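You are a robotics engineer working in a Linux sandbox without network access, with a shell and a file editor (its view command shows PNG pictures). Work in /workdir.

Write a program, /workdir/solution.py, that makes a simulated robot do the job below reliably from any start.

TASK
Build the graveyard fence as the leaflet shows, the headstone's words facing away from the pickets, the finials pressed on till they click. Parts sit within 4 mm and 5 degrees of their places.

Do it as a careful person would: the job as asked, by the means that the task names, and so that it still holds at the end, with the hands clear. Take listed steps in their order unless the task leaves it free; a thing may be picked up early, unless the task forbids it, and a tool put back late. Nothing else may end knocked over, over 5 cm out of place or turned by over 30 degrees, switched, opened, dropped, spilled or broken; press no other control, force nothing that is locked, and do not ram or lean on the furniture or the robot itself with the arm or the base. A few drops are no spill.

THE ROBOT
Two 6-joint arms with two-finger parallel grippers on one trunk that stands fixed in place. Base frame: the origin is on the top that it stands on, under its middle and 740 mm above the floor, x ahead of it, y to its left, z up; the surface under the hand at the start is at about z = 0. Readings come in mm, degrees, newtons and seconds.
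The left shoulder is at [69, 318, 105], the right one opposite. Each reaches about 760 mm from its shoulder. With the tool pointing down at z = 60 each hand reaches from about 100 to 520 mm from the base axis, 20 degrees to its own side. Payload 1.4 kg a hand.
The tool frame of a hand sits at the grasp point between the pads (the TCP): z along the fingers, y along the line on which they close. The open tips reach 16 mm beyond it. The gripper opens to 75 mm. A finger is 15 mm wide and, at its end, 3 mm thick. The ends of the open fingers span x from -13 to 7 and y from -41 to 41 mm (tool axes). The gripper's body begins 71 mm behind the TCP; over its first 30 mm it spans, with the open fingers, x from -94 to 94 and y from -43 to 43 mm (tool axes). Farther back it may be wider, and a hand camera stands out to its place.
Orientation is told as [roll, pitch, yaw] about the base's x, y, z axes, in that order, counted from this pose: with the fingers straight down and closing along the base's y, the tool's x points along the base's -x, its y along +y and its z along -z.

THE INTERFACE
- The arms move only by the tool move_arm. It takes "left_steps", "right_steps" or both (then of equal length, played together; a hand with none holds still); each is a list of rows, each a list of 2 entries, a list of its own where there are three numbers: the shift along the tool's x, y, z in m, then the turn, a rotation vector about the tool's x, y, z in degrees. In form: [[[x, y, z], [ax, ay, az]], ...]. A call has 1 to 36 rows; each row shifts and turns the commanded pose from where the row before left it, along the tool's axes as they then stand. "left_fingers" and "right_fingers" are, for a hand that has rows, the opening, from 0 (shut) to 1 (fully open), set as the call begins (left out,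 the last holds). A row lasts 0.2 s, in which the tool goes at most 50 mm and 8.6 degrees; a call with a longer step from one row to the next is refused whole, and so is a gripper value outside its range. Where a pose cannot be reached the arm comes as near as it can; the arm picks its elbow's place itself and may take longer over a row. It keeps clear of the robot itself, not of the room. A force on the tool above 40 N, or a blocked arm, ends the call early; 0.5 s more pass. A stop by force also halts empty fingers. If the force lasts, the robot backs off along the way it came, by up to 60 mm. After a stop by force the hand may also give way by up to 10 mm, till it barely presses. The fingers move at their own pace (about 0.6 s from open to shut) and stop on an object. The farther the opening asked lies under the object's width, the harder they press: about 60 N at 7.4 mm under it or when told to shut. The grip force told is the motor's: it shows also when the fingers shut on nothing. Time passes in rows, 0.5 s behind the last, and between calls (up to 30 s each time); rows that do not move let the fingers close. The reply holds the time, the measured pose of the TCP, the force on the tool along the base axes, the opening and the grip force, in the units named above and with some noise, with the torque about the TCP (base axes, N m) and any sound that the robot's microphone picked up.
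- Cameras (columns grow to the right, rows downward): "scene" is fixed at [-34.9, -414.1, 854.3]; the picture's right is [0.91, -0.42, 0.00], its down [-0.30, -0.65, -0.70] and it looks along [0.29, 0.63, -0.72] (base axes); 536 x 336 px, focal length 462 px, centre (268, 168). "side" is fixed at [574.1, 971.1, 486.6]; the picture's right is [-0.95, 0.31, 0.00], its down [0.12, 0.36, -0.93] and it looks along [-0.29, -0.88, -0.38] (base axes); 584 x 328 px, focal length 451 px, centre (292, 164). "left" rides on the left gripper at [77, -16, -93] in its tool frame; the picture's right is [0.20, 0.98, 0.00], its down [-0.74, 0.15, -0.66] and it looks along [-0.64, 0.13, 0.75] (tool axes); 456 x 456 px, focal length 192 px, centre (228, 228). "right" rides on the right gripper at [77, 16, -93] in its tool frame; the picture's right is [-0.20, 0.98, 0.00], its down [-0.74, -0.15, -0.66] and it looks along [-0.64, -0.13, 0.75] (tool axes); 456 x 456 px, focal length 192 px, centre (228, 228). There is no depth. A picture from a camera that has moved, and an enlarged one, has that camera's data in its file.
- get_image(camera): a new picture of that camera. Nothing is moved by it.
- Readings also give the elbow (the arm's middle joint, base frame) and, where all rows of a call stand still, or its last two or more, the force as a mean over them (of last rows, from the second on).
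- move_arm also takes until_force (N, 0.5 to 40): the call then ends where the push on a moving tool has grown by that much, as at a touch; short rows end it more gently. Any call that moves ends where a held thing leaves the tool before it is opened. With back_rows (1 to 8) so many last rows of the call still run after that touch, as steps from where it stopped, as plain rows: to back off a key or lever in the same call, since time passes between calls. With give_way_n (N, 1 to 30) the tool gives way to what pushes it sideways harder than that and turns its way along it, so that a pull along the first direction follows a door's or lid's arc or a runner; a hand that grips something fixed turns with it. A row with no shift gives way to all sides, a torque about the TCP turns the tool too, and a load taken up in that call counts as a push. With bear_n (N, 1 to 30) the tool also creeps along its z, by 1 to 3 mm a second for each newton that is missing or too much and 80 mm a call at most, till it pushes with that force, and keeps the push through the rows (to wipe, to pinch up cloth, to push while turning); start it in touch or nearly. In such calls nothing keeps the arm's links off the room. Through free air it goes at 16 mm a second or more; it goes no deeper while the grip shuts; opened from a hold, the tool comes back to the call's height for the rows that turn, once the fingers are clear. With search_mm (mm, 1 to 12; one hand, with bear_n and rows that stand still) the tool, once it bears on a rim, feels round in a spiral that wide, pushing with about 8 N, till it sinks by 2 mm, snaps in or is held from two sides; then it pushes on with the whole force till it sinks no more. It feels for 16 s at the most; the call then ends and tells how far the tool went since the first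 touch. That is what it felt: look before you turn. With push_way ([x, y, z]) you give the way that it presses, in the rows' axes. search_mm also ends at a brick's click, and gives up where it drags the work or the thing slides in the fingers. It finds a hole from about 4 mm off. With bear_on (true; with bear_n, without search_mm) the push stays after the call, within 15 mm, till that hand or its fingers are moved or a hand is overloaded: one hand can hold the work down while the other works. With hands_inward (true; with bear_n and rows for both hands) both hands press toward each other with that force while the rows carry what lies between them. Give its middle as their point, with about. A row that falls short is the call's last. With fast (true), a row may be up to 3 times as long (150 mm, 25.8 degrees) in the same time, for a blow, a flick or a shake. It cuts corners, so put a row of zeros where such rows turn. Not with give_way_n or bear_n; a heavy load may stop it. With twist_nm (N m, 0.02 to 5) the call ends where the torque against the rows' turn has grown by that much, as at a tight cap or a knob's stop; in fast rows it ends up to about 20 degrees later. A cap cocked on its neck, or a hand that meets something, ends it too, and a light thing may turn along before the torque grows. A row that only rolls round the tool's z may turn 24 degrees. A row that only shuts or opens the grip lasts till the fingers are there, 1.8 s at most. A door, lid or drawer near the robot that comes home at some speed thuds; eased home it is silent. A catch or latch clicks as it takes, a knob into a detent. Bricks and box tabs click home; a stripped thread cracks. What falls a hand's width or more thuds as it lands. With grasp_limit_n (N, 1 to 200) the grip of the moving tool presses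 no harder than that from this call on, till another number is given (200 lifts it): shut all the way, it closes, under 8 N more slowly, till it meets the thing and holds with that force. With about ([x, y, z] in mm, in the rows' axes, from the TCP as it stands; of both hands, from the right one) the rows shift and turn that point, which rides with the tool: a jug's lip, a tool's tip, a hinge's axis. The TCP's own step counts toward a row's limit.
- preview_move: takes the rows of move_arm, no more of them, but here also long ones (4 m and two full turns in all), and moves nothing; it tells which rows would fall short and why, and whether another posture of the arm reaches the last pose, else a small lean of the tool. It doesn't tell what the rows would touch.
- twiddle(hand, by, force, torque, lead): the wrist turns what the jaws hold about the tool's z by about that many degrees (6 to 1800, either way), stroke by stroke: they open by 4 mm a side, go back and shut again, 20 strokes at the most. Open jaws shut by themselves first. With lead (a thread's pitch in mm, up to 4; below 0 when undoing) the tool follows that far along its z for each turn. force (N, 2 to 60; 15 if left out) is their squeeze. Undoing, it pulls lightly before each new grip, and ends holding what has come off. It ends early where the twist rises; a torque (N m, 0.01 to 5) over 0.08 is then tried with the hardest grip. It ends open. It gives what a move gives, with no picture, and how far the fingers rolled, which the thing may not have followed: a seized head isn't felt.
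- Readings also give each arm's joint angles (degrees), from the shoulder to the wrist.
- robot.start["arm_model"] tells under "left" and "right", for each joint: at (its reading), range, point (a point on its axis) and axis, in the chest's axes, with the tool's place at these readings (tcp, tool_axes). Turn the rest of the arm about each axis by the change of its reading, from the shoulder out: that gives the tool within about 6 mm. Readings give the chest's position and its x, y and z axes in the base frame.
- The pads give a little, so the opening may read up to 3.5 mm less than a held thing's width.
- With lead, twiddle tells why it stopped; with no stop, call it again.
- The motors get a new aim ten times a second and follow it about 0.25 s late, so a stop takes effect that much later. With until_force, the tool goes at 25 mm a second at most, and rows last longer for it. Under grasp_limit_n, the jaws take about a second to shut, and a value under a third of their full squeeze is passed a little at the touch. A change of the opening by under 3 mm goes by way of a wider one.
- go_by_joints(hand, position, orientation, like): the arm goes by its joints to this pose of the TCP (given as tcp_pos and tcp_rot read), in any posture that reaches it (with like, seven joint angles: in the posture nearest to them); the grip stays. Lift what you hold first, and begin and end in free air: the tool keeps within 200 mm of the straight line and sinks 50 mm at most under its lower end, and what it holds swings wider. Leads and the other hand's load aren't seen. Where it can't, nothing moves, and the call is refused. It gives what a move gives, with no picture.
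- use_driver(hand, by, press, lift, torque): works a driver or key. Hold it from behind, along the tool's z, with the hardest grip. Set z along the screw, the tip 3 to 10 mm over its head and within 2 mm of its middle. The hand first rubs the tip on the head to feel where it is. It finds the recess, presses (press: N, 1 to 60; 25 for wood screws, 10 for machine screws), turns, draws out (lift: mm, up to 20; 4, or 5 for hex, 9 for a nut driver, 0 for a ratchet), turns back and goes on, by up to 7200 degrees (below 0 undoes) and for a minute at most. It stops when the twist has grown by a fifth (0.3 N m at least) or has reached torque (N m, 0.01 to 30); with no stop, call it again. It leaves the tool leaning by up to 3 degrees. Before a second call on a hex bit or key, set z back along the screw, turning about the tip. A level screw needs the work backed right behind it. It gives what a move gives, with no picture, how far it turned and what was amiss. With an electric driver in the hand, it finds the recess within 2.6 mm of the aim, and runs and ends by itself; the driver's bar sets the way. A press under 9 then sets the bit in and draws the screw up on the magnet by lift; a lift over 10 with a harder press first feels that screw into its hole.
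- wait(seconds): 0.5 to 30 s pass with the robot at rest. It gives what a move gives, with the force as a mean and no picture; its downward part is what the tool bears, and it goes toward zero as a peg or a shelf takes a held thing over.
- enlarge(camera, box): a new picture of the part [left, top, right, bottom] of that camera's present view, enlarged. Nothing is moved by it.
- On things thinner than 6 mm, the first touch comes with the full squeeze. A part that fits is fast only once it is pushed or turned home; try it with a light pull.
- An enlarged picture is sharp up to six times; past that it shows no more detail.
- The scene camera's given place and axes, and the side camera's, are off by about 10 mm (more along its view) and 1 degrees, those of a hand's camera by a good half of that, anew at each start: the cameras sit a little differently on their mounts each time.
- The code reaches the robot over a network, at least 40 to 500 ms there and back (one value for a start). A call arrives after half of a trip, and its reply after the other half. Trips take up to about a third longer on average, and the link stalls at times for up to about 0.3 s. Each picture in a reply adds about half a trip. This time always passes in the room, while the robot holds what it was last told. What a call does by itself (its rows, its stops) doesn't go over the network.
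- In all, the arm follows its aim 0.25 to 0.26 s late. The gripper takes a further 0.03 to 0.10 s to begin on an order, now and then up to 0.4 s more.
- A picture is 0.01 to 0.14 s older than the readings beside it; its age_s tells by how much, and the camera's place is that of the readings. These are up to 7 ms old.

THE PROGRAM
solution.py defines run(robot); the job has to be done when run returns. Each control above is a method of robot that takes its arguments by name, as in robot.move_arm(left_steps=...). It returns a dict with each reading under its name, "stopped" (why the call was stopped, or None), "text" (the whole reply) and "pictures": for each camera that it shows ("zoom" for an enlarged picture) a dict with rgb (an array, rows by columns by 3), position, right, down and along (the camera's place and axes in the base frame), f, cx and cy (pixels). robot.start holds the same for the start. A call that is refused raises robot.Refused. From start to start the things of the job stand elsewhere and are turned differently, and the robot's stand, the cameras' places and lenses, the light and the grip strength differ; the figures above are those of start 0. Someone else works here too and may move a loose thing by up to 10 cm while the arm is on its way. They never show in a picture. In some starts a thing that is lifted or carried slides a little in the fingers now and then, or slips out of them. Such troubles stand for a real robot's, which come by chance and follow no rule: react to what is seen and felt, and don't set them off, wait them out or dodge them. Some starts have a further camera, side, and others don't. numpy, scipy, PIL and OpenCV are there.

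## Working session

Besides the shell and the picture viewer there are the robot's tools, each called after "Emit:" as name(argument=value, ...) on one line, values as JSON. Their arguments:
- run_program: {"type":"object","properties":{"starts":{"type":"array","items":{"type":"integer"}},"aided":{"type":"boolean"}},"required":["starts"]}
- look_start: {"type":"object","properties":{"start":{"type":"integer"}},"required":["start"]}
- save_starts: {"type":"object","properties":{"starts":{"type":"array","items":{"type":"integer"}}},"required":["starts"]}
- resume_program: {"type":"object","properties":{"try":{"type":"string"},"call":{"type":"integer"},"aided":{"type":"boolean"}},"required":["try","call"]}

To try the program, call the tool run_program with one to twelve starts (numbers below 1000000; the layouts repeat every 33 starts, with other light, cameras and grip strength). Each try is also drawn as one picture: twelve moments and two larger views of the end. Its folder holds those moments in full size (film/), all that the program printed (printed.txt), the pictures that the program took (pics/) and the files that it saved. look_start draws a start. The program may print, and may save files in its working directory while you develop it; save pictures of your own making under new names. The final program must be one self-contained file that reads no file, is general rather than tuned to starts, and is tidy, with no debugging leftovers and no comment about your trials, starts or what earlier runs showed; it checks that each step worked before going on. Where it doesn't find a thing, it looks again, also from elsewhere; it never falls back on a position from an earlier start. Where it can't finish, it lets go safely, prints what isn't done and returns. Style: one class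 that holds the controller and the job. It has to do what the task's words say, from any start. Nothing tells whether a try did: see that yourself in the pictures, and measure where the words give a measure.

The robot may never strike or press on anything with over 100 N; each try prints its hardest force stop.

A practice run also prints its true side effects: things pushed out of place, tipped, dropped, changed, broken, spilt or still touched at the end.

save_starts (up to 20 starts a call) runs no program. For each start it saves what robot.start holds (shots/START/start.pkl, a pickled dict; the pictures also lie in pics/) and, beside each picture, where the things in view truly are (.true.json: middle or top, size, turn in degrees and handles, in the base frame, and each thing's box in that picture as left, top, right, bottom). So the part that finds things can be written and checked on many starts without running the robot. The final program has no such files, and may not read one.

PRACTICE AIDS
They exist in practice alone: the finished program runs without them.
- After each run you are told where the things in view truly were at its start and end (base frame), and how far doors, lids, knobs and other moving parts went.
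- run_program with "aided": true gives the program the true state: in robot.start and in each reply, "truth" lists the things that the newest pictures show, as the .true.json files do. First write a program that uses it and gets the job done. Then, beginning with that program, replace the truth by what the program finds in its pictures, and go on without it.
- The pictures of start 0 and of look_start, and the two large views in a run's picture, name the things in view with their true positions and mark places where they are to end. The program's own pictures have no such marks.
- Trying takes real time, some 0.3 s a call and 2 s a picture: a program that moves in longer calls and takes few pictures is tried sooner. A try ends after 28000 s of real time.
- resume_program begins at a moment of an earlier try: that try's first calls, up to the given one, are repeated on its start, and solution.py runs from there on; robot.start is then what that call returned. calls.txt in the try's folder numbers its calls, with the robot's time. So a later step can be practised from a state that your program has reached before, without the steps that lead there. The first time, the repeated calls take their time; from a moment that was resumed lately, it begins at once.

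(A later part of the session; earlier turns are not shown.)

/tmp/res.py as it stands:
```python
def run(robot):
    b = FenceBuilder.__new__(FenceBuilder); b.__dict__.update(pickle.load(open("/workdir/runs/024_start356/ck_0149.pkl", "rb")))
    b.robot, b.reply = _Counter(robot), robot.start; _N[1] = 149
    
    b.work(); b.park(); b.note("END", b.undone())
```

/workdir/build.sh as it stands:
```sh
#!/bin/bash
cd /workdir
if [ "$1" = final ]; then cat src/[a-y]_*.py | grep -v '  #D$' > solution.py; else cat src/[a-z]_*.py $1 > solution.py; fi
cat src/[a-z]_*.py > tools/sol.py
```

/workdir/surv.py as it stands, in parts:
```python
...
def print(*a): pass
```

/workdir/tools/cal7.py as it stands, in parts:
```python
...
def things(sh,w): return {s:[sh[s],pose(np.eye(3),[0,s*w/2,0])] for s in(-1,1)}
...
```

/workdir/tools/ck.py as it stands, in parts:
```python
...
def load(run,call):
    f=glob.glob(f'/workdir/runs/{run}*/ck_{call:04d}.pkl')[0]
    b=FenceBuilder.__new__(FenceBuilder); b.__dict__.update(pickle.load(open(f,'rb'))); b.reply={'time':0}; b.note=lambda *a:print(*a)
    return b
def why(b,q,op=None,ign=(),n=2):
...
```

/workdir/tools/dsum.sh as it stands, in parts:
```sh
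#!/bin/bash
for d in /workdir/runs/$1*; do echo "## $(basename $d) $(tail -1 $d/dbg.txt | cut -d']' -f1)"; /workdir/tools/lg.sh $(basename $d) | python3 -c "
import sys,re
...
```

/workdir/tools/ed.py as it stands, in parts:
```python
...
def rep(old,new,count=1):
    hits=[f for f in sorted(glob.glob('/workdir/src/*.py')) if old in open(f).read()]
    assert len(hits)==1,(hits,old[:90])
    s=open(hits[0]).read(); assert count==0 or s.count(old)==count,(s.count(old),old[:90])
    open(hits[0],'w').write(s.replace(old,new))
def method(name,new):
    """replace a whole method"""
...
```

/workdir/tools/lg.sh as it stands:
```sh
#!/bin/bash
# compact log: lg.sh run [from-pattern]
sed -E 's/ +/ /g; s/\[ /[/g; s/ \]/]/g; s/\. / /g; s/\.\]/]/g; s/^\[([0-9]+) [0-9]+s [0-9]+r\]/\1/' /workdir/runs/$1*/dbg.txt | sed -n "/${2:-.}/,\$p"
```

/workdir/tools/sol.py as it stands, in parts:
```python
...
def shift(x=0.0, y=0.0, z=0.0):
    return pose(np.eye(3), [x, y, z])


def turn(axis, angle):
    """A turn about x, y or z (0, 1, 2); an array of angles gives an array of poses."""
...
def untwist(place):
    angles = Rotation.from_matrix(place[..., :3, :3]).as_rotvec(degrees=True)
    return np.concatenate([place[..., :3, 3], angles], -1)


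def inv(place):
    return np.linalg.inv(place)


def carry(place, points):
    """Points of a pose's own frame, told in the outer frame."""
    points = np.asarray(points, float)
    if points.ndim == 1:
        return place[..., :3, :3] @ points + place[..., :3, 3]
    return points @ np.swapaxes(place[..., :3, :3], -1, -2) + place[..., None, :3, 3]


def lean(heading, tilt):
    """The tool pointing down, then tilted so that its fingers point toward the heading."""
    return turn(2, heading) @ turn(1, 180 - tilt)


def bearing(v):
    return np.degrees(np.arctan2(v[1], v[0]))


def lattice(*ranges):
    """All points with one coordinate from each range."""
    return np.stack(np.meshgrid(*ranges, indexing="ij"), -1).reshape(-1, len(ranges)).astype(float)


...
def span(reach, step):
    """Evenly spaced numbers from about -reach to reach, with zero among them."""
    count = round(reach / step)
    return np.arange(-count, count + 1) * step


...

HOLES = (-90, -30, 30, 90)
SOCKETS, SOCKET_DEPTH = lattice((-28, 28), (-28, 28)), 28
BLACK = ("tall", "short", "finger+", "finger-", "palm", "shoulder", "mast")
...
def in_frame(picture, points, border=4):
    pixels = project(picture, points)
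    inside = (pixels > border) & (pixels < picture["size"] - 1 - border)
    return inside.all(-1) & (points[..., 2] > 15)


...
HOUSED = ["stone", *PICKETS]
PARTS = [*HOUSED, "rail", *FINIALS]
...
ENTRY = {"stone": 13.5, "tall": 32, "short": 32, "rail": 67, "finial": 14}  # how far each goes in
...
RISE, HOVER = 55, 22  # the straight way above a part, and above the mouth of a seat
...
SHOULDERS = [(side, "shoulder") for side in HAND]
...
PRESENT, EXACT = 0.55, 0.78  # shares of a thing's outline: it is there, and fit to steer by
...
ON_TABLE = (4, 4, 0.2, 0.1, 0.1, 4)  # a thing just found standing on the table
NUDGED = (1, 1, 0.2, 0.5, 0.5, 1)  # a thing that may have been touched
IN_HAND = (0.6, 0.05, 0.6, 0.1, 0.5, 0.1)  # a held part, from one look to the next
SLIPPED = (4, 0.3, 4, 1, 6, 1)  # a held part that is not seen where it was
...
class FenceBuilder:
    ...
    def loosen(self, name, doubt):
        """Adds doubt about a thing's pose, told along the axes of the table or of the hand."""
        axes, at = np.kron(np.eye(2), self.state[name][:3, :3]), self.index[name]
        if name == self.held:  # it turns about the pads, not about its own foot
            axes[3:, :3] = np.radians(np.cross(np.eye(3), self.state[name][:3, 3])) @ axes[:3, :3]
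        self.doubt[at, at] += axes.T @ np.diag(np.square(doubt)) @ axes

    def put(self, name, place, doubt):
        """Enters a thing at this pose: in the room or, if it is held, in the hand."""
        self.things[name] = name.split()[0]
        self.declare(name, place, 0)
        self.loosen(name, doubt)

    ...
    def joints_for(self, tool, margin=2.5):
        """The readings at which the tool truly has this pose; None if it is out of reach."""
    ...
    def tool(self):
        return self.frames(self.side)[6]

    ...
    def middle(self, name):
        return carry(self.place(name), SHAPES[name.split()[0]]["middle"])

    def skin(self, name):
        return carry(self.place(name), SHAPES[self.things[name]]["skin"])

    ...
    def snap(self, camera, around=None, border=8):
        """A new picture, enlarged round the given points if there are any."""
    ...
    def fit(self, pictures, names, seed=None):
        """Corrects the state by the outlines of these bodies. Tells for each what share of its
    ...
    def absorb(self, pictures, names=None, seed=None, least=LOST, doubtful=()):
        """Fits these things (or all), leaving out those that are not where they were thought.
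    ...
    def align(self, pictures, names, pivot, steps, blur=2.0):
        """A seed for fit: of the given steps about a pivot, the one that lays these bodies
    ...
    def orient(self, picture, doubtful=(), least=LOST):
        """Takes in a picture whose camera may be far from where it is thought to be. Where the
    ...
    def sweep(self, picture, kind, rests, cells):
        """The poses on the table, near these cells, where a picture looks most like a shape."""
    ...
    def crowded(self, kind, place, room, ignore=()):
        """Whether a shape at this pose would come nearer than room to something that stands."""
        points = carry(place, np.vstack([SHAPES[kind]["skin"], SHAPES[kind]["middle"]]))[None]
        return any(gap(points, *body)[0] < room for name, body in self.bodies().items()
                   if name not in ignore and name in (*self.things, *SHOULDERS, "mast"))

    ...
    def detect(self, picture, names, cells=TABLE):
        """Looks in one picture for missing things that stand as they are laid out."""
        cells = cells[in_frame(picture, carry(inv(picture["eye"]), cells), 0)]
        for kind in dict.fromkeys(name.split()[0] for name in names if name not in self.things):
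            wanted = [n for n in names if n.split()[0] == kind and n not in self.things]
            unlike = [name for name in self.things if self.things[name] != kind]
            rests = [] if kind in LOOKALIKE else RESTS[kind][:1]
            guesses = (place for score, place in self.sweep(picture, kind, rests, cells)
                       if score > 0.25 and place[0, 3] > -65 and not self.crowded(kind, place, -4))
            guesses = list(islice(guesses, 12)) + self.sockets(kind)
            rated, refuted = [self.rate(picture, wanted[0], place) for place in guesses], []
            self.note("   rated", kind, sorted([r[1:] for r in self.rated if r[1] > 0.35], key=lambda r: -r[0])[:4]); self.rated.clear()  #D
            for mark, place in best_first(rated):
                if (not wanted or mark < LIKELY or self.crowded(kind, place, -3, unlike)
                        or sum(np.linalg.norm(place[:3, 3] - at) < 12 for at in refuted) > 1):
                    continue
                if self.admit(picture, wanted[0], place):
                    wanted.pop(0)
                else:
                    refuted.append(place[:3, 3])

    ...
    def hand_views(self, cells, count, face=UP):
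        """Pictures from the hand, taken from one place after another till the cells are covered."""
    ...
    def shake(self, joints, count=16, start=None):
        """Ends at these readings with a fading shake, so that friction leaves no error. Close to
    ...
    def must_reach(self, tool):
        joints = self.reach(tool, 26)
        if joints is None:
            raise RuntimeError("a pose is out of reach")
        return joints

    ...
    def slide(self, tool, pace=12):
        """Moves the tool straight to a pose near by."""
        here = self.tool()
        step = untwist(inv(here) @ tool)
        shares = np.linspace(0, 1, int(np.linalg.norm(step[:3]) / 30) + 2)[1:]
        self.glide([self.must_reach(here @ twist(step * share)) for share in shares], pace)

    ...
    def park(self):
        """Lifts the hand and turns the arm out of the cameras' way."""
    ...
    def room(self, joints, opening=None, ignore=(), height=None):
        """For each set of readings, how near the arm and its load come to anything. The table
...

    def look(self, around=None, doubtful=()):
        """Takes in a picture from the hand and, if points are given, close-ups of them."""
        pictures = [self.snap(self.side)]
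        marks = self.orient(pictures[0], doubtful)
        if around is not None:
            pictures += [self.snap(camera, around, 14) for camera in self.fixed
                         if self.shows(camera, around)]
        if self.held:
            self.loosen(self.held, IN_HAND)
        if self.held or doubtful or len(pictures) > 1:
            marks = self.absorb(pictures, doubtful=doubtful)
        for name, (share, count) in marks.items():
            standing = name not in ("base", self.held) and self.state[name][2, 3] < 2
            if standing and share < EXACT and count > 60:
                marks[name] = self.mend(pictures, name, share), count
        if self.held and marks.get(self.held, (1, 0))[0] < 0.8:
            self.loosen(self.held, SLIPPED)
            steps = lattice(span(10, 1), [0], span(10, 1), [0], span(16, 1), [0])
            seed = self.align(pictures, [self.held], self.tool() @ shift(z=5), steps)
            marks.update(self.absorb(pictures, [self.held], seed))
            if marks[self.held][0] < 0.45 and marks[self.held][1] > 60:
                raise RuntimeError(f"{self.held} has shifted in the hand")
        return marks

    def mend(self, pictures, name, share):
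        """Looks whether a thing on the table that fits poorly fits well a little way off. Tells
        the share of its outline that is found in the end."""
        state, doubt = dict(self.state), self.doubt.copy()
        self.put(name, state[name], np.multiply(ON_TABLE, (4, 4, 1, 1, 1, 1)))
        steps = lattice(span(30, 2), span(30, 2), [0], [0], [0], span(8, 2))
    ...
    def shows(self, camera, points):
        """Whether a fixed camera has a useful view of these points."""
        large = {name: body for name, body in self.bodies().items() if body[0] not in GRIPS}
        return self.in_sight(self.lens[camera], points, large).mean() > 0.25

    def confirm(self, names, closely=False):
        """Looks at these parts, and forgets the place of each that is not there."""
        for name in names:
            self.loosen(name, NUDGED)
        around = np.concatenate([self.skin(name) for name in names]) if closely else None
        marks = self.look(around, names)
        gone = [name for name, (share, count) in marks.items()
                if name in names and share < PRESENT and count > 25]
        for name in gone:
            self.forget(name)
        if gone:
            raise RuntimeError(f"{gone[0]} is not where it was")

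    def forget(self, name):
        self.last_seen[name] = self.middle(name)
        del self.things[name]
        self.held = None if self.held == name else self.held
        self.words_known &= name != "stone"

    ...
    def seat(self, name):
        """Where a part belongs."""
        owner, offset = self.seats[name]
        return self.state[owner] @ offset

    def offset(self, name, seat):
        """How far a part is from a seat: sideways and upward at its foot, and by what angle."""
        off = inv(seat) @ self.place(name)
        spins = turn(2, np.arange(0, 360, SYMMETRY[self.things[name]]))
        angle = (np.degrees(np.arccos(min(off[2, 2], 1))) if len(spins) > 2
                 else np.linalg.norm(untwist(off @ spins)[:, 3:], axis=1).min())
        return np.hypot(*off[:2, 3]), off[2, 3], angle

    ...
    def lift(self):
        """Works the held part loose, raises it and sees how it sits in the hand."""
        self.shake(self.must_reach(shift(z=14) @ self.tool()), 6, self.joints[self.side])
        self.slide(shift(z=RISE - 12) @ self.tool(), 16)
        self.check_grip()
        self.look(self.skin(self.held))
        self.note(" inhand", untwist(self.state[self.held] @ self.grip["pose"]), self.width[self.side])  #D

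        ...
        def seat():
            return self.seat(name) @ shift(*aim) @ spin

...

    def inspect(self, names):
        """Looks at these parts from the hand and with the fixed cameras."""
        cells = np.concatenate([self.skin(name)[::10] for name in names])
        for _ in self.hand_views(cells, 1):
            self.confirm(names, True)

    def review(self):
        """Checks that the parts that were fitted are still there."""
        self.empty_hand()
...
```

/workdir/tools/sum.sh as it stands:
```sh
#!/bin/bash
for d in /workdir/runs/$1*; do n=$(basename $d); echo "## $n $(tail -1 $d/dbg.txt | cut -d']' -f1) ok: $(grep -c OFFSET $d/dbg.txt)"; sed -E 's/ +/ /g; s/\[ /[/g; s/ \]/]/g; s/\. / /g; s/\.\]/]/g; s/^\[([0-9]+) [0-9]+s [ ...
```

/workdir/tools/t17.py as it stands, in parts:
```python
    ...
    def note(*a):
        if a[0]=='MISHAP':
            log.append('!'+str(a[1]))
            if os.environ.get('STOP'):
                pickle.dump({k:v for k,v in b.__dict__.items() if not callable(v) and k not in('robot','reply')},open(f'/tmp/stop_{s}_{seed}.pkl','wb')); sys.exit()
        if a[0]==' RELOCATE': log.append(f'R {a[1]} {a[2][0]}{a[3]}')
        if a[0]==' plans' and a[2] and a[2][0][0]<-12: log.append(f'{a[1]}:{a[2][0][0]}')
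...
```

```bash
cd /workdir && cp -r src src_bak4 && cat tools/ed.py tools/resume.sh tools/py && cat > /tmp/e1.py <<'EOF'
import sys; sys.path.insert(0,'/workdir/tools')
from ed import *
rep('''            standing = name not in ("base", self.held) and self.state[name][2, 3] < 2
            if standing and share < EXACT and count > 60:
                marks[name] = self.mend(pictures, name, share), count
''','''            standing = name not in ("base", self.held) and self.state[name][2, 3] < 2
            if (standing or name == "rail") and share < EXACT and count > 60:
                marks[name] = self.mend(pictures, name, share, count)
''')
method('mend','''    def mend(self, pictures, name, share, count):
        """Looks whether a thing that fits poorly fits well a little way off or, as the rail may,
        some holes further along. Tells how it fits in the end."""
        state, doubt, place = dict(self.state), self.doubt.copy(), self.place(name)
        aside, unsure = (0, SLIPPED) if name == self.held else (30, ON_TABLE)
        steps = lattice(span(aside, 2), span(30, 2), [0], [0], [0], span(aside / 4, 2))
        near = state[name] @ inv(place) @ self.align(pictures, [name], place, steps)[name]
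        for holes in (0, -1, 1, -2, 2) if name == "rail" else [0]:
            self.put(name, near @ shift(y=holes * PITCH), unsure)
            better, shown = self.fit(pictures, [name]).get(name, (0, 0))
            self.note("MEND", name, round(share, 2), count, round(better, 2), shown, untwist(inv(state[name]) @ self.state[name]))  #D
            if (better > max(share + 0.12, 0.85) and better * shown > share * count
                    and not self.crowded(self.things[name], self.place(name), -3, (name, *HOUSED))):
                self.note("MENDED", name)  #D
                return better, shown
            self.state, self.doubt = dict(state), doubt.copy()
        return share, count
''')
method('confirm','''    def confirm(self, names, closely=False):
        """Checks that these parts are where they were, and forgets each that is not to be seen."""
        before = {name: self.middle(name) for name in names}
        for name in names:
            self.loosen(name, NUDGED)
        around = np.concatenate([self.skin(name) for name in names]) if closely else None
        for name, (share, count) in self.look(around, names).items():
            if name in names and share < PRESENT and count > 25:
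                self.forget(name)
        for name in names:
            if name not in self.things or np.linalg.norm(self.middle(name) - before[name]) > 15:
                raise RuntimeError(f"{name} is not where it was")
''')
rep('''HOLES = (-90, -30, 30, 90)
''','''HOLES, PITCH = (-90, -30, 30, 90), 60
''')
rep('''        """Looks in one picture for missing things that stand as they are laid out."""
        cells = cells[in_frame(picture, carry(inv(picture["eye"]), cells), 0)]
''','''        """Looks in one picture for missing things that stand as they are laid out. Till an arm is
        calibrated, the robot's own place is too unsure to rule out a find beside it."""
        cells = cells[in_frame(picture, carry(inv(picture["eye"]), cells), 0)]
        unsure = [] if self.calibrated else [*SHOULDERS, "mast"]
''')
rep('''            guesses = (place for score, place in self.sweep(picture, kind, rests, cells)
                       if score > 0.25 and place[0, 3] > -65 and not self.crowded(kind, place, -4))
''','''            guesses = (place for score, place in self.sweep(picture, kind, rests, cells)
                       if score > 0.25 and place[0, 3] > -65
                       and not self.crowded(kind, place, -4, unsure))
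''')
rep('''self.crowded(kind, place, -3, unlike)
''','''self.crowded(kind, place, -3, unlike + unsure)
''')
rep('''        """Works the held part loose, raises it and sees how it sits in the hand."""
        self.shake(self.must_reach(shift(z=14) @ self.tool()), 6, self.joints[self.side])
        self.slide(shift(z=RISE - 12) @ self.tool(), 16)
''','''        """Works the held part loose, raises it and sees how it sits in the hand."""
        threaded = self.held == "rail" and self.middle("rail")[2] > 100
        self.shake(self.must_reach(shift(z=14) @ self.tool()), 6, self.joints[self.side])
        self.slide(shift(z=(ENTRY["rail"] + HOVER if threaded else RISE) - 12) @ self.tool(), 16)
''')
EOF
python3 /tmp/e1.py && ./build.sh && ls runs/027_start413/ck_*
```

```text
import glob
def rep(old,new,count=1):
    hits=[f for f in sorted(glob.glob('/workdir/src/*.py')) if old in open(f).read()]
    assert len(hits)==1,(hits,old[:90])
    s=open(hits[0]).read(); assert count==0 or s.count(old)==count,(s.count(old),old[:90])
    open(hits[0],'w').write(s.replace(old,new))
def method(name,new):
    """replace a whole method"""
    import re
    for f in sorted(glob.glob('/workdir/src/[b-y]*.py')):
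        s=open(f).read();m=re.search(r'^    def '+name+r'\(.*?(?=^    def |^    # ----|^    @|^def |\Z)',s,re.S|re.M)
        if m:
            tail='\n\n\n' if s[m.end():].startswith('def ') else '\n\n'
            open(f,'w').write(s[:m.start()]+(new.strip('\n')+tail if new.strip() else '')+s[m.end():]);return
    raise KeyError(name)
#!/bin/bash
# resume.sh run call [python statement]
f=$(ls /workdir/runs/$1*/ck_$(printf %04d $2).pkl)
cat > /tmp/res.py <<EOT
def run(robot):
    b = FenceBuilder.__new__(FenceBuilder); b.__dict__.update(pickle.load(open("$f", "rb")))
    b.robot, b.reply = _Counter(robot), robot.start; _N[1] = $2
    $3
    b.work(); b.park(); b.note("END", b.undone())
EOT
/workdir/build.sh /tmp/res.py
#!/bin/bash
cd /workdir/tools; PYTHONPATH=/workdir/tools:$PYTHONPATH python3 "$@"
runs/027_start413/ck_0035.pkl
runs/027_start413/ck_0076.pkl
runs/027_start413/ck_0116.pkl
runs/027_start413/ck_0154.pkl
runs/027_start413/ck_0192.pkl
runs/027_start413/ck_0230.pkl
runs/027_start413/ck_0251.pkl
runs/027_start413/ck_0280.pkl
runs/027_start413/ck_0314.pkl
runs/027_start413/ck_0348.pkl
runs/027_start413/ck_0392.pkl
runs/027_start413/ck_0415.pkl
```

```bash
cd /workdir && tools/resume.sh 027_start413 230 'b.insist(b.fit_part, "rail"); b.park(); b.note("END", b.undone()); return'
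```

```text
(no output)
```

Emit:
resume_program(try="027_start413", call=230)

```text
start 413: the program ran to its end; ended at 430 s after 51 calls; force stops 0; side effects: none; picture: runs/028_start413/film.png
truly, at the start (base frame, mm): short picket middle [222.0, 353.0, 74.0], turned -90.0 degrees; tall picket middle [278.0, 353.0, 89.0], turned -90.0 degrees; tall picket middle [278.0, 297.0, 89.0], turned -81.0 degrees; short picket middle [222.0, 297.0, 74.0], turned -90.0 degrees; fence cross rail middle [140.0, 234.0, 6.0], turned 90.0 degrees; small headstone middle [330.0, -85.0, 44.0], turned -90.0 degrees; finial middle [75.0, -158.0, 24.0], turned -39.0 degrees; finial middle [333.0, -6.0, 24.0], turned -134.0 degrees; finial middle [162.0, -32.0, 24.0], turned 108.0 degrees; finial middle [398.0, 66.0, 24.0], turned -5.0 degrees; bat head middle [312.0, -223.0, 25.0], turned -150.0 degrees; fence leaflet middle [561.0, 182.0, 133.0], turned -96.0 degrees; right bat wing middle [234.0, -277.0, 8.0], turned 180.0 degrees; bat body middle [257.0, -435.0, 42.0], turned 180.0 degrees; bat leaflet middle [614.0, -435.0, 133.0], turned -90.0 degrees
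truly, at the end (base frame, mm): short picket middle [256.0, 210.0, 80.0], turned -104.0 degrees; tall picket middle [256.0, 150.0, 95.0], turned -135.0 degrees; tall picket middle [256.0, 90.0, 95.0], turned -141.0 degrees; short picket middle [256.0, 30.0, 80.0], turned -142.0 degrees; fence cross rail middle [255.0, 120.0, 116.0], turned 90.0 degrees; small headstone middle [216.0, 120.0, 50.0], turned -90.0 degrees; finial middle [75.0, -158.0, 24.0], turned -39.0 degrees; finial middle [333.0, -6.0, 24.0], turned -134.0 degrees; finial middle [162.0, -32.0, 24.0], turned 108.0 degrees; finial middle [398.0, 66.0, 24.0], turned -5.0 degrees
Setback: rail is not where it was
```

```bash
cd /workdir && tools/sum.sh 028 200 20; tools/resume.sh 027_start413 251 'b.insist(b.fit_part, "rail"); b.park(); b.note("END", b.undone()); return'
```

```text
## 028_start413 [281 430s 386r ok: 14
235 MEND rail 0.63 715 0.63 718 [-0 -0 0 0 0 0]
235 MEND rail 0.63 715 0.86 622 [-0 -60 -0 0 0 -0]
235 MENDED rail
235 MISHAP rail is not where it was 57.3 [120.6 103.4 74.3]
281 END ['finial 0', 'finial 1', 'finial 2', 'finial 3']
```

Emit:
resume_program(try="027_start413", call=251)

```text
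start 413: the program ran to its end; ended at 474 s after 60 calls; force stops 0; side effects: none; picture: runs/029_start413/film.png
truly, at the start (base frame, mm): short picket middle [222.0, 353.0, 74.0], turned -90.0 degrees; tall picket middle [278.0, 353.0, 89.0], turned -90.0 degrees; tall picket middle [278.0, 297.0, 89.0], turned -81.0 degrees; short picket middle [222.0, 297.0, 74.0], turned -90.0 degrees; fence cross rail middle [140.0, 234.0, 6.0], turned 90.0 degrees; small headstone middle [330.0, -85.0, 44.0], turned -90.0 degrees; finial middle [75.0, -158.0, 24.0], turned -39.0 degrees; finial middle [333.0, -6.0, 24.0], turned -134.0 degrees; finial middle [162.0, -32.0, 24.0], turned 108.0 degrees; finial middle [398.0, 66.0, 24.0], turned -5.0 degrees; bat head middle [312.0, -223.0, 25.0], turned -150.0 degrees; fence leaflet middle [561.0, 182.0, 133.0], turned -96.0 degrees; right bat wing middle [234.0, -277.0, 8.0], turned 180.0 degrees; bat body middle [257.0, -435.0, 42.0], turned 180.0 degrees; bat leaflet middle [614.0, -435.0, 133.0], turned -90.0 degrees
truly, at the end (base frame, mm): short picket middle [256.0, 210.0, 80.0], turned -101.0 degrees; tall picket middle [256.0, 150.0, 95.0], turned -136.0 degrees; tall picket middle [256.0, 90.0, 95.0], turned -136.0 degrees; short picket middle [256.0, 30.0, 80.0], turned -135.0 degrees; fence cross rail middle [255.0, 120.0, 116.0], turned 90.0 degrees; small headstone middle [216.0, 120.0, 50.0], turned -90.0 degrees; finial middle [75.0, -158.0, 24.0], turned -39.0 degrees; finial middle [333.0, -6.0, 24.0], turned -134.0 degrees; finial middle [162.0, -32.0, 24.0], turned 108.0 degrees; finial middle [398.0, 66.0, 24.0], turned -5.0 degrees
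Setback: rail is not where it was
```

```bash
cd /workdir && tools/sum.sh 029 200 30; tools/resume.sh 027_start413 280 'b.insist(b.review); b.insist(b.fit_part, "rail"); b.park(); b.note("END", b.undone()); return'
```

```text
## 029_start413 [311 473s 141r ok: 11
254 MEND rail 0.66 151 0.68 149 [-0 -0 0 -0 0.3 0]
254 MEND rail 0.66 151 0.83 128 [0 -60 -0.1 0.1 -0 0]
254 MEND rail 0.66 151 0.56 178 [0 60.1 0.3 0.4 0.1 -0.1]
254 MEND rail 0.66 151 0.73 73 [-0.1 -119.9 -1 0.8 0.3 -0]
254 MEND rail 0.66 151 0.39 151 [0.2 120.1 2.1 1.3 -0.2 -0.1]
259 MEND rail 0.72 674 0.72 675 [0 -0 0 -0 -0 -0]
259 MEND rail 0.72 674 0.96 656 [0 -60 0 -0 -0.1 0]
259 MENDED rail
259 MEND holder 0.0 66 0 0 [0 -0 -0 -0 -0 0]
270 MEND rail 0.27 679 0.28 677 [-0.5 0.3 1 0.1 0.2 -0.1]
270 MEND rail 0.27 679 0.25 665 [-0.1 -59.5 1.3 1.3 1.5 0.2]
270 MEND rail 0.27 679 0.65 655 [-0.2 59.6 2.1 -1.7 -0.2 -0.2]
270 MEND rail 0.27 679 0.12 469 [-0.9 -119.3 -0.9 -0.2 3.8 0]
270 MEND rail 0.27 679 0.61 547 [-0 119.6 0.2 -1.9 -0.1 -0.2]
305 MEND rail 0.09 504 0.11 580 [14.1 -6 -0.5 0 0 2.2]
305 MEND rail 0.09 504 0.09 539 [16 -66 -0.3 0 0 1.9]
305 MEND rail 0.09 504 0.12 615 [11.6 55.2 -0.3 -0.1 -0 2.3]
305 MEND rail 0.09 504 0.07 415 [18.1 -126 -0.4 -0 0 1.7]
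305 MEND rail 0.09 504 0.13 571 [9.1 115.3 -0.3 -0 -0 2.4]
305 MISHAP rail is not where it was 46.8 [240.6 -8.3 224]
311 END ['finial 0', 'finial 1', 'finial 2', 'finial 3']
```

Emit:
resume_program(try="027_start413", call=280)

```text
start 413: the program ran to its end; ended at 432 s after 3 calls; force stops 0; side effects: none; picture: runs/030_start413/film.png
truly, at the start (base frame, mm): short picket middle [222.0, 353.0, 74.0], turned -90.0 degrees; tall picket middle [278.0, 353.0, 89.0], turned -90.0 degrees; tall picket middle [278.0, 297.0, 89.0], turned -81.0 degrees; short picket middle [222.0, 297.0, 74.0], turned -90.0 degrees; fence cross rail middle [140.0, 234.0, 6.0], turned 90.0 degrees; small headstone middle [330.0, -85.0, 44.0], turned -90.0 degrees; finial middle [75.0, -158.0, 24.0], turned -39.0 degrees; finial middle [333.0, -6.0, 24.0], turned -134.0 degrees; finial middle [162.0, -32.0, 24.0], turned 108.0 degrees; finial middle [398.0, 66.0, 24.0], turned -5.0 degrees; bat head middle [312.0, -223.0, 25.0], turned -150.0 degrees; fence leaflet middle [561.0, 182.0, 133.0], turned -96.0 degrees; right bat wing middle [234.0, -277.0, 8.0], turned 180.0 degrees; bat body middle [257.0, -435.0, 42.0], turned 180.0 degrees; bat leaflet middle [614.0, -435.0, 133.0], turned -90.0 degrees
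truly, at the end (base frame, mm): short picket middle [256.0, 210.0, 80.0], turned -104.0 degrees; tall picket middle [256.0, 150.0, 95.0], turned -135.0 degrees; tall picket middle [256.0, 90.0, 95.0], turned -141.0 degrees; short picket middle [256.0, 30.0, 80.0], turned -142.0 degrees; fence cross rail middle [255.0, 180.0, 116.0], turned 90.0 degrees; small headstone middle [216.0, 120.0, 50.0], turned -90.0 degrees; finial middle [75.0, -158.0, 24.0], turned -39.0 degrees; finial middle [333.0, -6.0, 24.0], turned -134.0 degrees; finial middle [162.0, -32.0, 24.0], turned 108.0 degrees; finial middle [398.0, 66.0, 24.0], turned -5.0 degrees
```

```bash
cd /workdir && tools/sum.sh 030 200 30
```

```text
## 030_start413 [283 432s 54r ok: 21
283 END ['finial 0', 'finial 1', 'finial 2', 'finial 3']
```

```bash
cd /workdir && tools/lg.sh 030 | grep -v OFFSET | cut -c1-260; echo; tools/lg.sh 029 | grep -v OFFSET | cut -c1-250 | sed -n 10,75p; tools/lg.sh 027_start413 | grep -v OFFSET| tail -8 | cut -c1-330
```

```text
280 travel [-135 33.6 30.2 76.4 90 -0] 1
283 END ['finial 0', 'finial 1', 'finial 2', 'finial 3']

254 line 11.0 [-3.1 5.2 82.6 5.7 6.4 0.1] inhand [-0.5 -0.4 -0.3 -1.7 0.4 0.3]
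257 look [4] ['left'] base:0.60/93 finial0:0.95/42 finial2:0.88/33 finial3:0.95/57 short1:1.00/16 stone:0.93/57 tall0:1.00/11
259 look [5, 6, 7] ['left', 'scene', 'side'] base:0.66/116 finial0:0.97/67 finial2:0.85/33 finial3:0.96/85 rail:0.72/674 short1:1.00/84 stone:0.93/57 tall0:0.94/67 block:1.00/73 short0:0.83/109 tall1:0.85/78 finial1:0.08/24 holder:0.00/66
259 MEND rail 0.72 674 0.72 675 [0 -0 0 -0 -0 -0]
259 MEND rail 0.72 674 0.96 656 [0 -60 0 -0 -0.1 0]
259 MENDED rail
259 MEND holder 0.0 66 0 0 [0 -0 -0 -0 -0 0]
259 line 60.1 [-2.6 -58.7 60.7 5.3 2.8 -0.4] inhand [57.5 -0.1 -14.7 -0.6 -0.5 0.2]
263 settle 11.2 [47 11 -32 -80 -80 77] [-20 -2 20 -89 -84 -15]
265 settle 9.1 [20 19 -31 -80 -59 48] [-10 8 5 -129 -113 9]
267 settle 7.2 [6 30 -34 -80 -44 -2] [-7 22 -12 -150 -135 8]
268 look [8] ['left'] base:0.59/64 finial0:0.92/51 finial2:0.88/41 finial3:0.88/66 short1:1.00/15
270 look [9, 10, 11] ['left', 'scene', 'side'] base:0.68/88 finial0:0.93/82 finial2:0.88/42 finial3:0.92/90 rail:0.27/679 short1:0.99/87 block:1.00/80 short0:0.96/106 tall0:0.93/60 tall1:0.14/78 finial1:0.96/28 holder:0.95/65
270 MEND rail 0.27 679 0.28 677 [-0.5 0.3 1 0.1 0.2 -0.1]
270 MEND rail 0.27 679 0.25 665 [-0.1 -59.5 1.3 1.3 1.5 0.2]
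270 MEND rail 0.27 679 0.65 655 [-0.2 59.6 2.1 -1.7 -0.2 -0.2]
270 MEND rail 0.27 679 0.12 469 [-0.9 -119.3 -0.9 -0.2 3.8 0]
270 MEND rail 0.27 679 0.61 547 [-0 119.6 0.2 -1.9 -0.1 -0.2]
270 look [12, 13, 14] ['left', 'scene', 'side'] rail:0.95/678
270 line 7.6 [0.3 -6.2 68.2 1.3 3.5 0.2] inhand [56.8 0.1 -16.7 -0.4 1.6 0.3]
272 settle 4.2 [2 -3 10 -80 -26 -3] [-6 21 -7 -150 -148 7]
274 settle 3.1 [6 1 13 -70 7 -2] [-3 22 -1 -150 -144 5]
276 settle 3.0 [11 -2 7 46 67 -3] [3 20 3 -127 -111 4]
277 look [15] ['left'] base:0.83/48 finial0:0.90/50 finial2:0.84/38 finial3:0.92/79 short1:1.00/11
279 look [16, 17, 18] ['left', 'scene', 'side'] base:0.86/78 finial0:0.93/76 finial2:0.83/41 finial3:0.94/125 rail:0.95/684 short1:0.99/82 block:1.00/74 short0:0.96/110 tall0:0.97/63 tall1:0.10/82 finial1:1.00/23 holder:0.97/94
279 line 4.7 [0.6 5.2 66.3 2.9 2.1 -0] inhand [56.2 0.1 -17.8 -0.4 2.7 0.3]
281 settle 3.0 [-17 48 -24 64 43 -14] [-6 44 -9 -95 -89 -3]
283 settle 2.3 [-6 -5 26 28 11 -16] [-9 42 4 -81 -84 -11]
285 settle 1.6 [-6 -22 42 -11 12 10] [-12 31 24 -86 -78 -6]
286 look [19] ['left'] base:0.73/52 finial0:0.98/50 finial2:0.88/43 finial3:0.90/80 short1:1.00/15
288 look [20, 21, 22] ['left', 'scene', 'side'] base:0.75/80 finial0:0.99/72 finial2:0.92/39 finial3:0.93/119 rail:0.95/684 short1:0.99/87 block:1.00/77 short0:0.97/103 tall0:0.67/63 tall1:0.25/77 finial1:0.95/20 holder:1.00/94
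290 lower 56 [-1.6 -0.1 60.6 0.7 1 0] [-0.3, -0.7, 3.6] 30.8
292 lower 26 [0.6 -3.8 30.6 -0.7 0.2 -0.1] [0.0, 0.0, 2.6] 30.8
294 lower -4 [-2.5 -3.8 16.7 0.7 2.4 0.2] [-0.1, -0.9, 12.2] 30.8
296 lower -4 [-4.4 -4 16.7 0.5 2.9 0.4] [0.4, -0.9, 13.3] 30.8
299 press 5 [-4.9 -4.5 17 -0.3 2.8 0.3] [-0.7, -2.6, 15.4] 30.8
303 look [23] ['left'] base:0.80/44 finial0:0.95/57 finial1:0.88/43 finial2:0.86/42 finial3:0.92/72 holder:1.00/114 short1:0.43/35 tall0:0.95/40
305 look [24, 25, 26] ['left', 'scene', 'side'] base:0.91/198 finial0:0.96/164 finial1:0.83/124 finial2:0.93/41 finial3:0.96/252 holder:1.00/124 rail:0.09/504 short1:0.57/137 tall0:0.86/149 block:1.00/115 short0:0.66/91 stone:0.92/170 tall1:0.49/105
305 MEND rail 0.09 504 0.11 580 [14.1 -6 -0.5 0 0 2.2]
305 MEND rail 0.09 504 0.09 539 [16 -66 -0.3 0 0 1.9]
305 MEND rail 0.09 504 0.12 615 [11.6 55.2 -0.3 -0.1 -0 2.3]
305 MEND rail 0.09 504 0.07 415 [18.1 -126 -0.4 -0 0 1.7]
305 MEND rail 0.09 504 0.13 571 [9.1 115.3 -0.3 -0 -0 2.4]
305 MISHAP rail is not where it was 46.8 [240.6 -8.3 224]
306 travel [-135 33.6 30.2 76.4 90 -0] 1
310 look [27] ['scene'] base:0.99/378 block:1.00/184 finial0:0.97/61 finial1:0.90/69 finial3:0.97/67 holder:0.90/276 short0:0.70/81 short1:0.68/79 stone:0.98/93 tall0:0.77/99 tall1:0.75/96
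310 rated rail [(0.89, 0.92, 1.0, 221, 235, 107)]
311 close ('rail', 0.9, 0.94, 1.0, 231, 235, 107)
311 found rail scene 0.9 [234.8 106.6 116.1] [-0 -0.1 100]
311 END ['finial 0', 'finial 1', 'finial 2', 'finial 3']
510 line 0.5 [0.1 -0.4 18.8 -0 0.5 0.3] inhand [0.6 0.1 -0.1 0 0.5 -0.2]
512 lower 3 [-0.9 -0.5 5.8 -0.1 -0.1 -0.1] [-1.2, 0.7, 1.1] 21.8
514 !! {'heard': 'snap'}
514 lower -4 [-0.5 -0.3 0.4 -0 -0.6 -0.1] [-1.1, 1.7, 0.4] 21.8
518 look [264] ['left'] finial0:0.90/88 finial1:0.76/90 finial2:0.91/81 rail:1.00/48 tall0:0.96/24 tall1:0.77/26
520 look [265, 266, 267] ['left', 'scene', 'side'] finial0:0.92/158 finial1:0.77/203 finial2:0.96/226 finial3:0.95/281 rail:0.61/228 tall0:0.97/40 tall1:0.78/49 block:1.00/42 short0:0.94/16
520 travel [-135 33.6 30.2 76.4 90 -0] 6
523 END []
```

```bash
cd /workdir && for r in 027_start355 027_start356 027_start164 027_start401 027_start410 024_start346 024_start349; do echo $r; tools/lg.sh $r | grep -v OFFSET| tail -5 | cut -c1-250; done; cat tools/ck.py
```

```text
027_start355
478 press 6 [-0 -0.4 -1.3 0.1 0.2 -0.1] [0.6, -0.5, 4.3] 21.9
482 look [230] ['left'] base:0.97/126 block:0.98/42 finial0:0.99/67 finial1:0.95/86 finial2:0.96/79 rail:0.92/205 short1:0.93/14 stone:0.97/80 tall0:1.00/29 tall1:1.00/32
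484 look [231, 232, 233] ['left', 'scene', 'side'] base:0.97/148 block:0.99/69 finial0:0.98/100 finial1:0.93/284 finial2:0.94/201 finial3:0.93/267 rail:0.81/378 short1:0.93/14 stone:0.98/81 tall0:0.98/84 tall1:0.89/44 short0:0.95/21
484 travel [-135 36.5 32.1 61.6 90 -0] 5
487 END []
027_start356
570 lower -4 [-2.4 -1 0.7 -0.2 -0.1 -0.1] [0.1, 1.3, 2.6] 21.7
574 look [261] ['left'] base:0.99/126 block:1.00/27 finial0:0.91/66 finial1:0.91/90 finial2:0.90/77 holder:0.96/27 rail:0.71/217 short0:1.00/19 short1:0.95/22 stone:0.99/69 tall0:0.98/41 tall1:0.97/40
576 look [262, 263, 264] ['left', 'scene', 'side'] base:0.96/222 block:1.00/27 finial0:0.92/89 finial1:0.88/261 finial2:0.87/124 finial3:0.83/247 holder:0.92/221 rail:0.74/447 short0:1.00/32 short1:0.95/22 stone:0.96/82 tall0:0.98/41 tall1:0.97/89
576 travel [-135 36.5 32.1 61.6 90 -0] 6
579 END []
027_start164
455 lower -4 [-0.8 1.4 -0.3 0 -0.2 0] [-0.2, 0.5, 2.2] 21.8
459 look [209] ['left'] base:0.91/184 block:1.00/45 finial0:0.98/65 finial1:0.94/86 finial2:0.97/71 rail:0.77/213 short1:1.00/13 stone:0.96/83 tall0:1.00/30 tall1:1.00/23
459 look [210] ['left'] base:0.91/184 block:1.00/45 finial0:0.98/65 finial1:0.94/87 finial2:0.97/72 finial3:0.91/75 rail:0.73/213 short1:1.00/13 stone:0.96/83 tall0:1.00/30 tall1:1.00/25
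459 travel [-135 36.5 32.1 61.6 90 -0] 7
462 END []
027_start401
418 press 6 [-0.5 -1.4 -2.1 -0.6 0.3 -0] [0.2, 1.8, 5.9] 21.8
422 look [208] ['left'] block:0.10/10 finial0:0.91/91 finial1:0.94/96 finial2:0.92/89 holder:0.73/52 rail:0.77/224 short0:0.92/12 short1:0.90/10 tall0:0.97/31 tall1:0.97/32
424 look [209, 210, 211] ['left', 'scene', 'side'] finial0:0.92/218 finial1:0.92/275 finial2:0.91/305 finial3:0.92/291 holder:0.76/50 rail:0.47/473 short0:0.98/45 short1:0.90/10 tall0:0.95/95 tall1:0.93/76 base:0.88/48 block:1.00/158
424 travel [-85 36.5 32.1 61.6 90 0] 1
426 END []
027_start410
436 lower -4 [-2.5 2 -0.5 -0.1 -0.3 -0] [-2.1, 0.5, 3.4] 21.8
440 look [213] ['left'] base:0.90/124 block:1.00/78 finial0:0.95/76 finial1:0.94/86 finial2:0.89/89 holder:1.00/164 rail:0.97/218 short0:1.00/13 short1:1.00/11 stone:1.00/62 tall0:0.96/26 tall1:1.00/31
442 look [214, 215, 216] ['left', 'scene', 'side'] base:0.91/160 block:1.00/78 finial0:0.95/242 finial1:0.95/200 finial2:0.88/289 finial3:0.93/225 holder:0.97/223 rail:0.98/397 short0:1.00/13 short1:0.96/26 stone:1.00/87 tall0:1.00/29 tall1:1.00/41
442 travel [-135 36.5 32.1 61.6 90 -0] 5
445 END []
024_start346
463 lower -4 [-1.7 2.1 -0.3 -0.1 -0 0] [-0.5, 0.0, 3.1] 21.8
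467 look [239] ['left'] base:0.91/139 block:1.00/80 finial0:0.94/82 finial1:0.96/90 finial2:0.89/84 holder:0.96/27 rail:0.73/216 short0:1.00/14 short1:0.94/17 stone:1.00/66 tall0:0.96/28 tall1:1.00/35
469 look [240, 241, 242] ['left', 'scene', 'side'] base:0.92/158 block:0.99/266 finial0:0.88/154 finial1:0.94/277 finial2:0.92/277 finial3:0.96/255 holder:0.96/26 rail:0.78/464 short0:0.97/62 short1:0.98/51 stone:0.95/128 tall0:0.97/105 tall1:1.00/94
469 travel [-85 33.6 30.2 76.4 90 -0] 5
471 END []
024_start349
419 lower -4 [-0.6 -0.4 -0.4 -0.4 -0.2 -0.1] [-0.2, 0.2, 1.7] 21.8
423 look [206] ['left'] base:0.86/134 block:1.00/43 finial0:0.93/68 finial1:0.99/88 finial2:0.91/80 rail:0.88/209 short1:0.92/13 stone:0.93/80 tall0:0.96/25 tall1:0.93/28
425 look [207, 208, 209] ['left', 'scene', 'side'] base:0.87/167 block:1.00/129 finial0:0.92/156 finial1:0.93/305 finial2:0.93/310 finial3:0.90/292 rail:0.83/365 short1:0.92/13 stone:0.93/80 tall0:0.97/75 tall1:0.84/49 short0:1.00/12
425 travel [-85 33.6 30.2 76.4 90 -0] 5
427 END []
import os; os.environ['OMP_NUM_THREADS']=os.environ['OPENBLAS_NUM_THREADS']='1'
from sol import *
import glob
def load(run,call):
    f=glob.glob(f'/workdir/runs/{run}*/ck_{call:04d}.pkl')[0]
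    b=FenceBuilder.__new__(FenceBuilder); b.__dict__.update(pickle.load(open(f,'rb'))); b.reply={'time':0}; b.note=lambda *a:print(*a)
    return b
def why(b,q,op=None,ign=(),n=2):
    side=b.side; own=b.arm_bodies(side,q,op); out=[]
    T={k:(*v,MARGINS.get(v[0],0)) for k,v in b.bodies().items() if k not in own and k not in ign and k!=b.held}
    bel=own[side,'palm'][1]@inv(FOOT[side]@chain(side,q)[6]); mv=list(own.values())
    if b.held: mv.append((b.things[b.held],own[side,'palm'][1]@b.state[b.held]))
    for kind,P in mv:
        if kind=='shoulder': continue
        S=carry(P,SHAPES[kind]['skin'])[None]; U=dict(T)
        if kind!='upper arm' and not ign: out.append((round(float(S[...,2].min()*TRAVEL_ROOM/b.floor())),kind,'floor'))
        if kind not in LIMBS:
            U.update({x:(*own[side,x],SELF_MARGIN) for x in ('shoulder','upper arm')}); U.update({'guard'+s_:('guard',bel@shift(*f[:2,3]),0) for s_,f in FOOT.items()})
        for o,(ok,oP,m) in U.items(): out.append((round(float(gap(S,ok,oP,80.)[0]-m)),kind,o))
    return sorted(out,key=lambda e:e[0])[:n]
def stop(s,seed):
    b=FenceBuilder.__new__(FenceBuilder); b.__dict__.update(pickle.load(open(f'/tmp/stop_{s}_{seed}.pkl','rb'))); b.reply={'time':0}; b.note=lambda *a:0
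    return b
```

```bash
cd /workdir && cat > tools/t34.py <<'EOF'
from ck import *
import sys
for run,call in (('027_start413',280),('027_start401',None),('027_start410',None)):
    if call is None: call=int(sorted(glob.glob(f'/workdir/runs/{run}/ck_*'))[-1][-8:-4])
    b=load(run,call)
    fitted=[n for n in PARTS if b.offset(n,b.seat(n))[0]<5]
    cells=np.concatenate([b.skin(n)[::10] for n in fitted])
    foot=b.state['left','foot'][:3,3]; ok=0; rooms=[]; W=Counter()
    for spread in np.linspace(0,1,600):
        target=cells[b.random.integers(len(cells))]
        heading=bearing(target-foot)+b.random.normal(0,40+60*spread)
        tilt,height,slant=b.random.uniform((0,150,5-10*spread),(35,290,30))
        ahead=(height+75-target[2])*np.tan(np.radians(tilt+slant))-77-1.3*tilt
        q=b.joints_for(shift(*target[:2],height)@turn(2,heading)@shift(-ahead)@lean(0,tilt),5)
        if q is not None:
            rooms.append((round(float(b.room(q[None],75,(),63)[0])),round(height),round(tilt))); W[why(b,q,75)[0][1:]]+=1
    print(run,call,len(rooms),sorted(rooms)[-6:],W.most_common(3))
EOF
tools/py t34.py
```

```text
027_start413 280 73 [(45, 228, 35), (45, 231, 28), (45, 238, 30), (45, 241, 28), (45, 241, 31), (45, 249, 33)] [(('finger+', 'tall 0'), 18), (('finger-', 'tall 1'), 12), (('finger+', 'tall 1'), 10)]
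027_start401 378 141 [(45, 199, 17), (45, 201, 13), (45, 244, 23), (45, 246, 20), (45, 258, 35), (45, 284, 31)] [(('finger+', 'finial 2'), 27), (('finger-', 'finial 2'), 23), (('finger-', 'finial 0'), 16)]
027_start410 405 134 [(39, 197, 26), (40, 169, 2), (43, 165, 10), (45, 193, 29), (45, 200, 17), (45, 222, 25)] [(('finger+', 'finial 2'), 26), (('finger+', 'tall 0'), 21), (('finger+', 'finial 0'), 19)]
```

```bash
cd /workdir && cat > /tmp/e2.py <<'EOF'
import sys; sys.path.insert(0,'/workdir/tools')
from ed import *
method('look','''    def look(self, around=None, doubtful=()):
        """Takes in a picture from the hand and, if points are given, close-ups of them."""
        pictures, held = [self.snap(self.side)], self.held
        marks = self.orient(pictures[0], doubtful)
        if around is not None:
            pictures += [self.snap(camera, around, 14) for camera in self.fixed
                         if self.shows(camera, around)]
        if held:
            before = self.middle(held)
            self.loosen(held, IN_HAND)
        if held or doubtful or len(pictures) > 1:
            marks = self.absorb(pictures, doubtful=doubtful)
        for name, (share, count) in marks.items():
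            standing = name not in ("base", held) and self.state[name][2, 3] < 2
            if (standing or name == "rail") and share < EXACT and count > 60:
                marks[name] = self.mend(pictures, name, share, count)
        if held in marks:
            share, count = marks[held] if marks[held][0] > 0.8 else self.follow_slip(pictures)
            if share < 0.45 and count > 60 or np.linalg.norm(self.middle(held) - before) > 25:
                raise RuntimeError(f"{held} has shifted in the hand")
        return marks

    def follow_slip(self, pictures):
        """Finds how the held part has slid between the pads. Tells how it fits there."""
        self.loosen(self.held, SLIPPED)
        steps = lattice(span(10, 1), [0], span(10, 1), [0], span(16, 1), [0])
        seed = self.align(pictures, [self.held], self.tool() @ shift(z=5), steps)
        return self.absorb(pictures, [self.held], seed).get(self.held, (0, 0))
''')
method('inspect','''    def inspect(self, names):
        """Looks at these parts from the hand, then with the arm out of the fixed cameras' way."""
        beside = [1.25 * self.skin(name)[::10] - 0.25 * self.middle(name) for name in names]
        for _ in self.hand_views(np.concatenate(beside), 1):
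            self.confirm(names)
        self.park()
        self.confirm(names, True)
''')
EOF
python3 /tmp/e2.py && tools/resume.sh 027_start413 280 'b.insist(b.review); b.insist(b.fit_part, "rail"); b.insist(b.review); b.park(); b.note("END", b.undone()); return'
```

```text
(no output)
```

Emit:
resume_program(try="027_start413", call=280)

```text
start 413: the program ran to its end; ended at 515 s after 64 calls; force stops 0; side effects: none; picture: runs/031_start413/film.png
truly, at the start (base frame, mm): short picket middle [222.0, 353.0, 74.0], turned -90.0 degrees; tall picket middle [278.0, 353.0, 89.0], turned -90.0 degrees; tall picket middle [278.0, 297.0, 89.0], turned -81.0 degrees; short picket middle [222.0, 297.0, 74.0], turned -90.0 degrees; fence cross rail middle [140.0, 234.0, 6.0], turned 90.0 degrees; small headstone middle [330.0, -85.0, 44.0], turned -90.0 degrees; finial middle [75.0, -158.0, 24.0], turned -39.0 degrees; finial middle [333.0, -6.0, 24.0], turned -134.0 degrees; finial middle [162.0, -32.0, 24.0], turned 108.0 degrees; finial middle [398.0, 66.0, 24.0], turned -5.0 degrees; bat head middle [312.0, -223.0, 25.0], turned -150.0 degrees; fence leaflet middle [561.0, 182.0, 133.0], turned -96.0 degrees; right bat wing middle [234.0, -277.0, 8.0], turned 180.0 degrees; bat body middle [257.0, -435.0, 42.0], turned 180.0 degrees; bat leaflet middle [614.0, -435.0, 133.0], turned -90.0 degrees
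truly, at the end (base frame, mm): short picket middle [256.0, 210.0, 80.0], turned -103.0 degrees; tall picket middle [256.0, 150.0, 95.0], turned -135.0 degrees; tall picket middle [256.0, 90.0, 95.0], turned -141.0 degrees; short picket middle [256.0, 30.0, 80.0], turned -142.0 degrees; fence cross rail middle [255.0, 119.0, 116.0], turned 90.0 degrees; small headstone middle [216.0, 120.0, 50.0], turned -90.0 degrees; finial middle [75.0, -158.0, 24.0], turned -39.0 degrees; finial middle [333.0, -6.0, 24.0], turned -134.0 degrees; finial middle [162.0, -32.0, 24.0], turned 108.0 degrees; finial middle [398.0, 66.0, 24.0], turned -5.0 degrees
Setback: rail is not where it was
```

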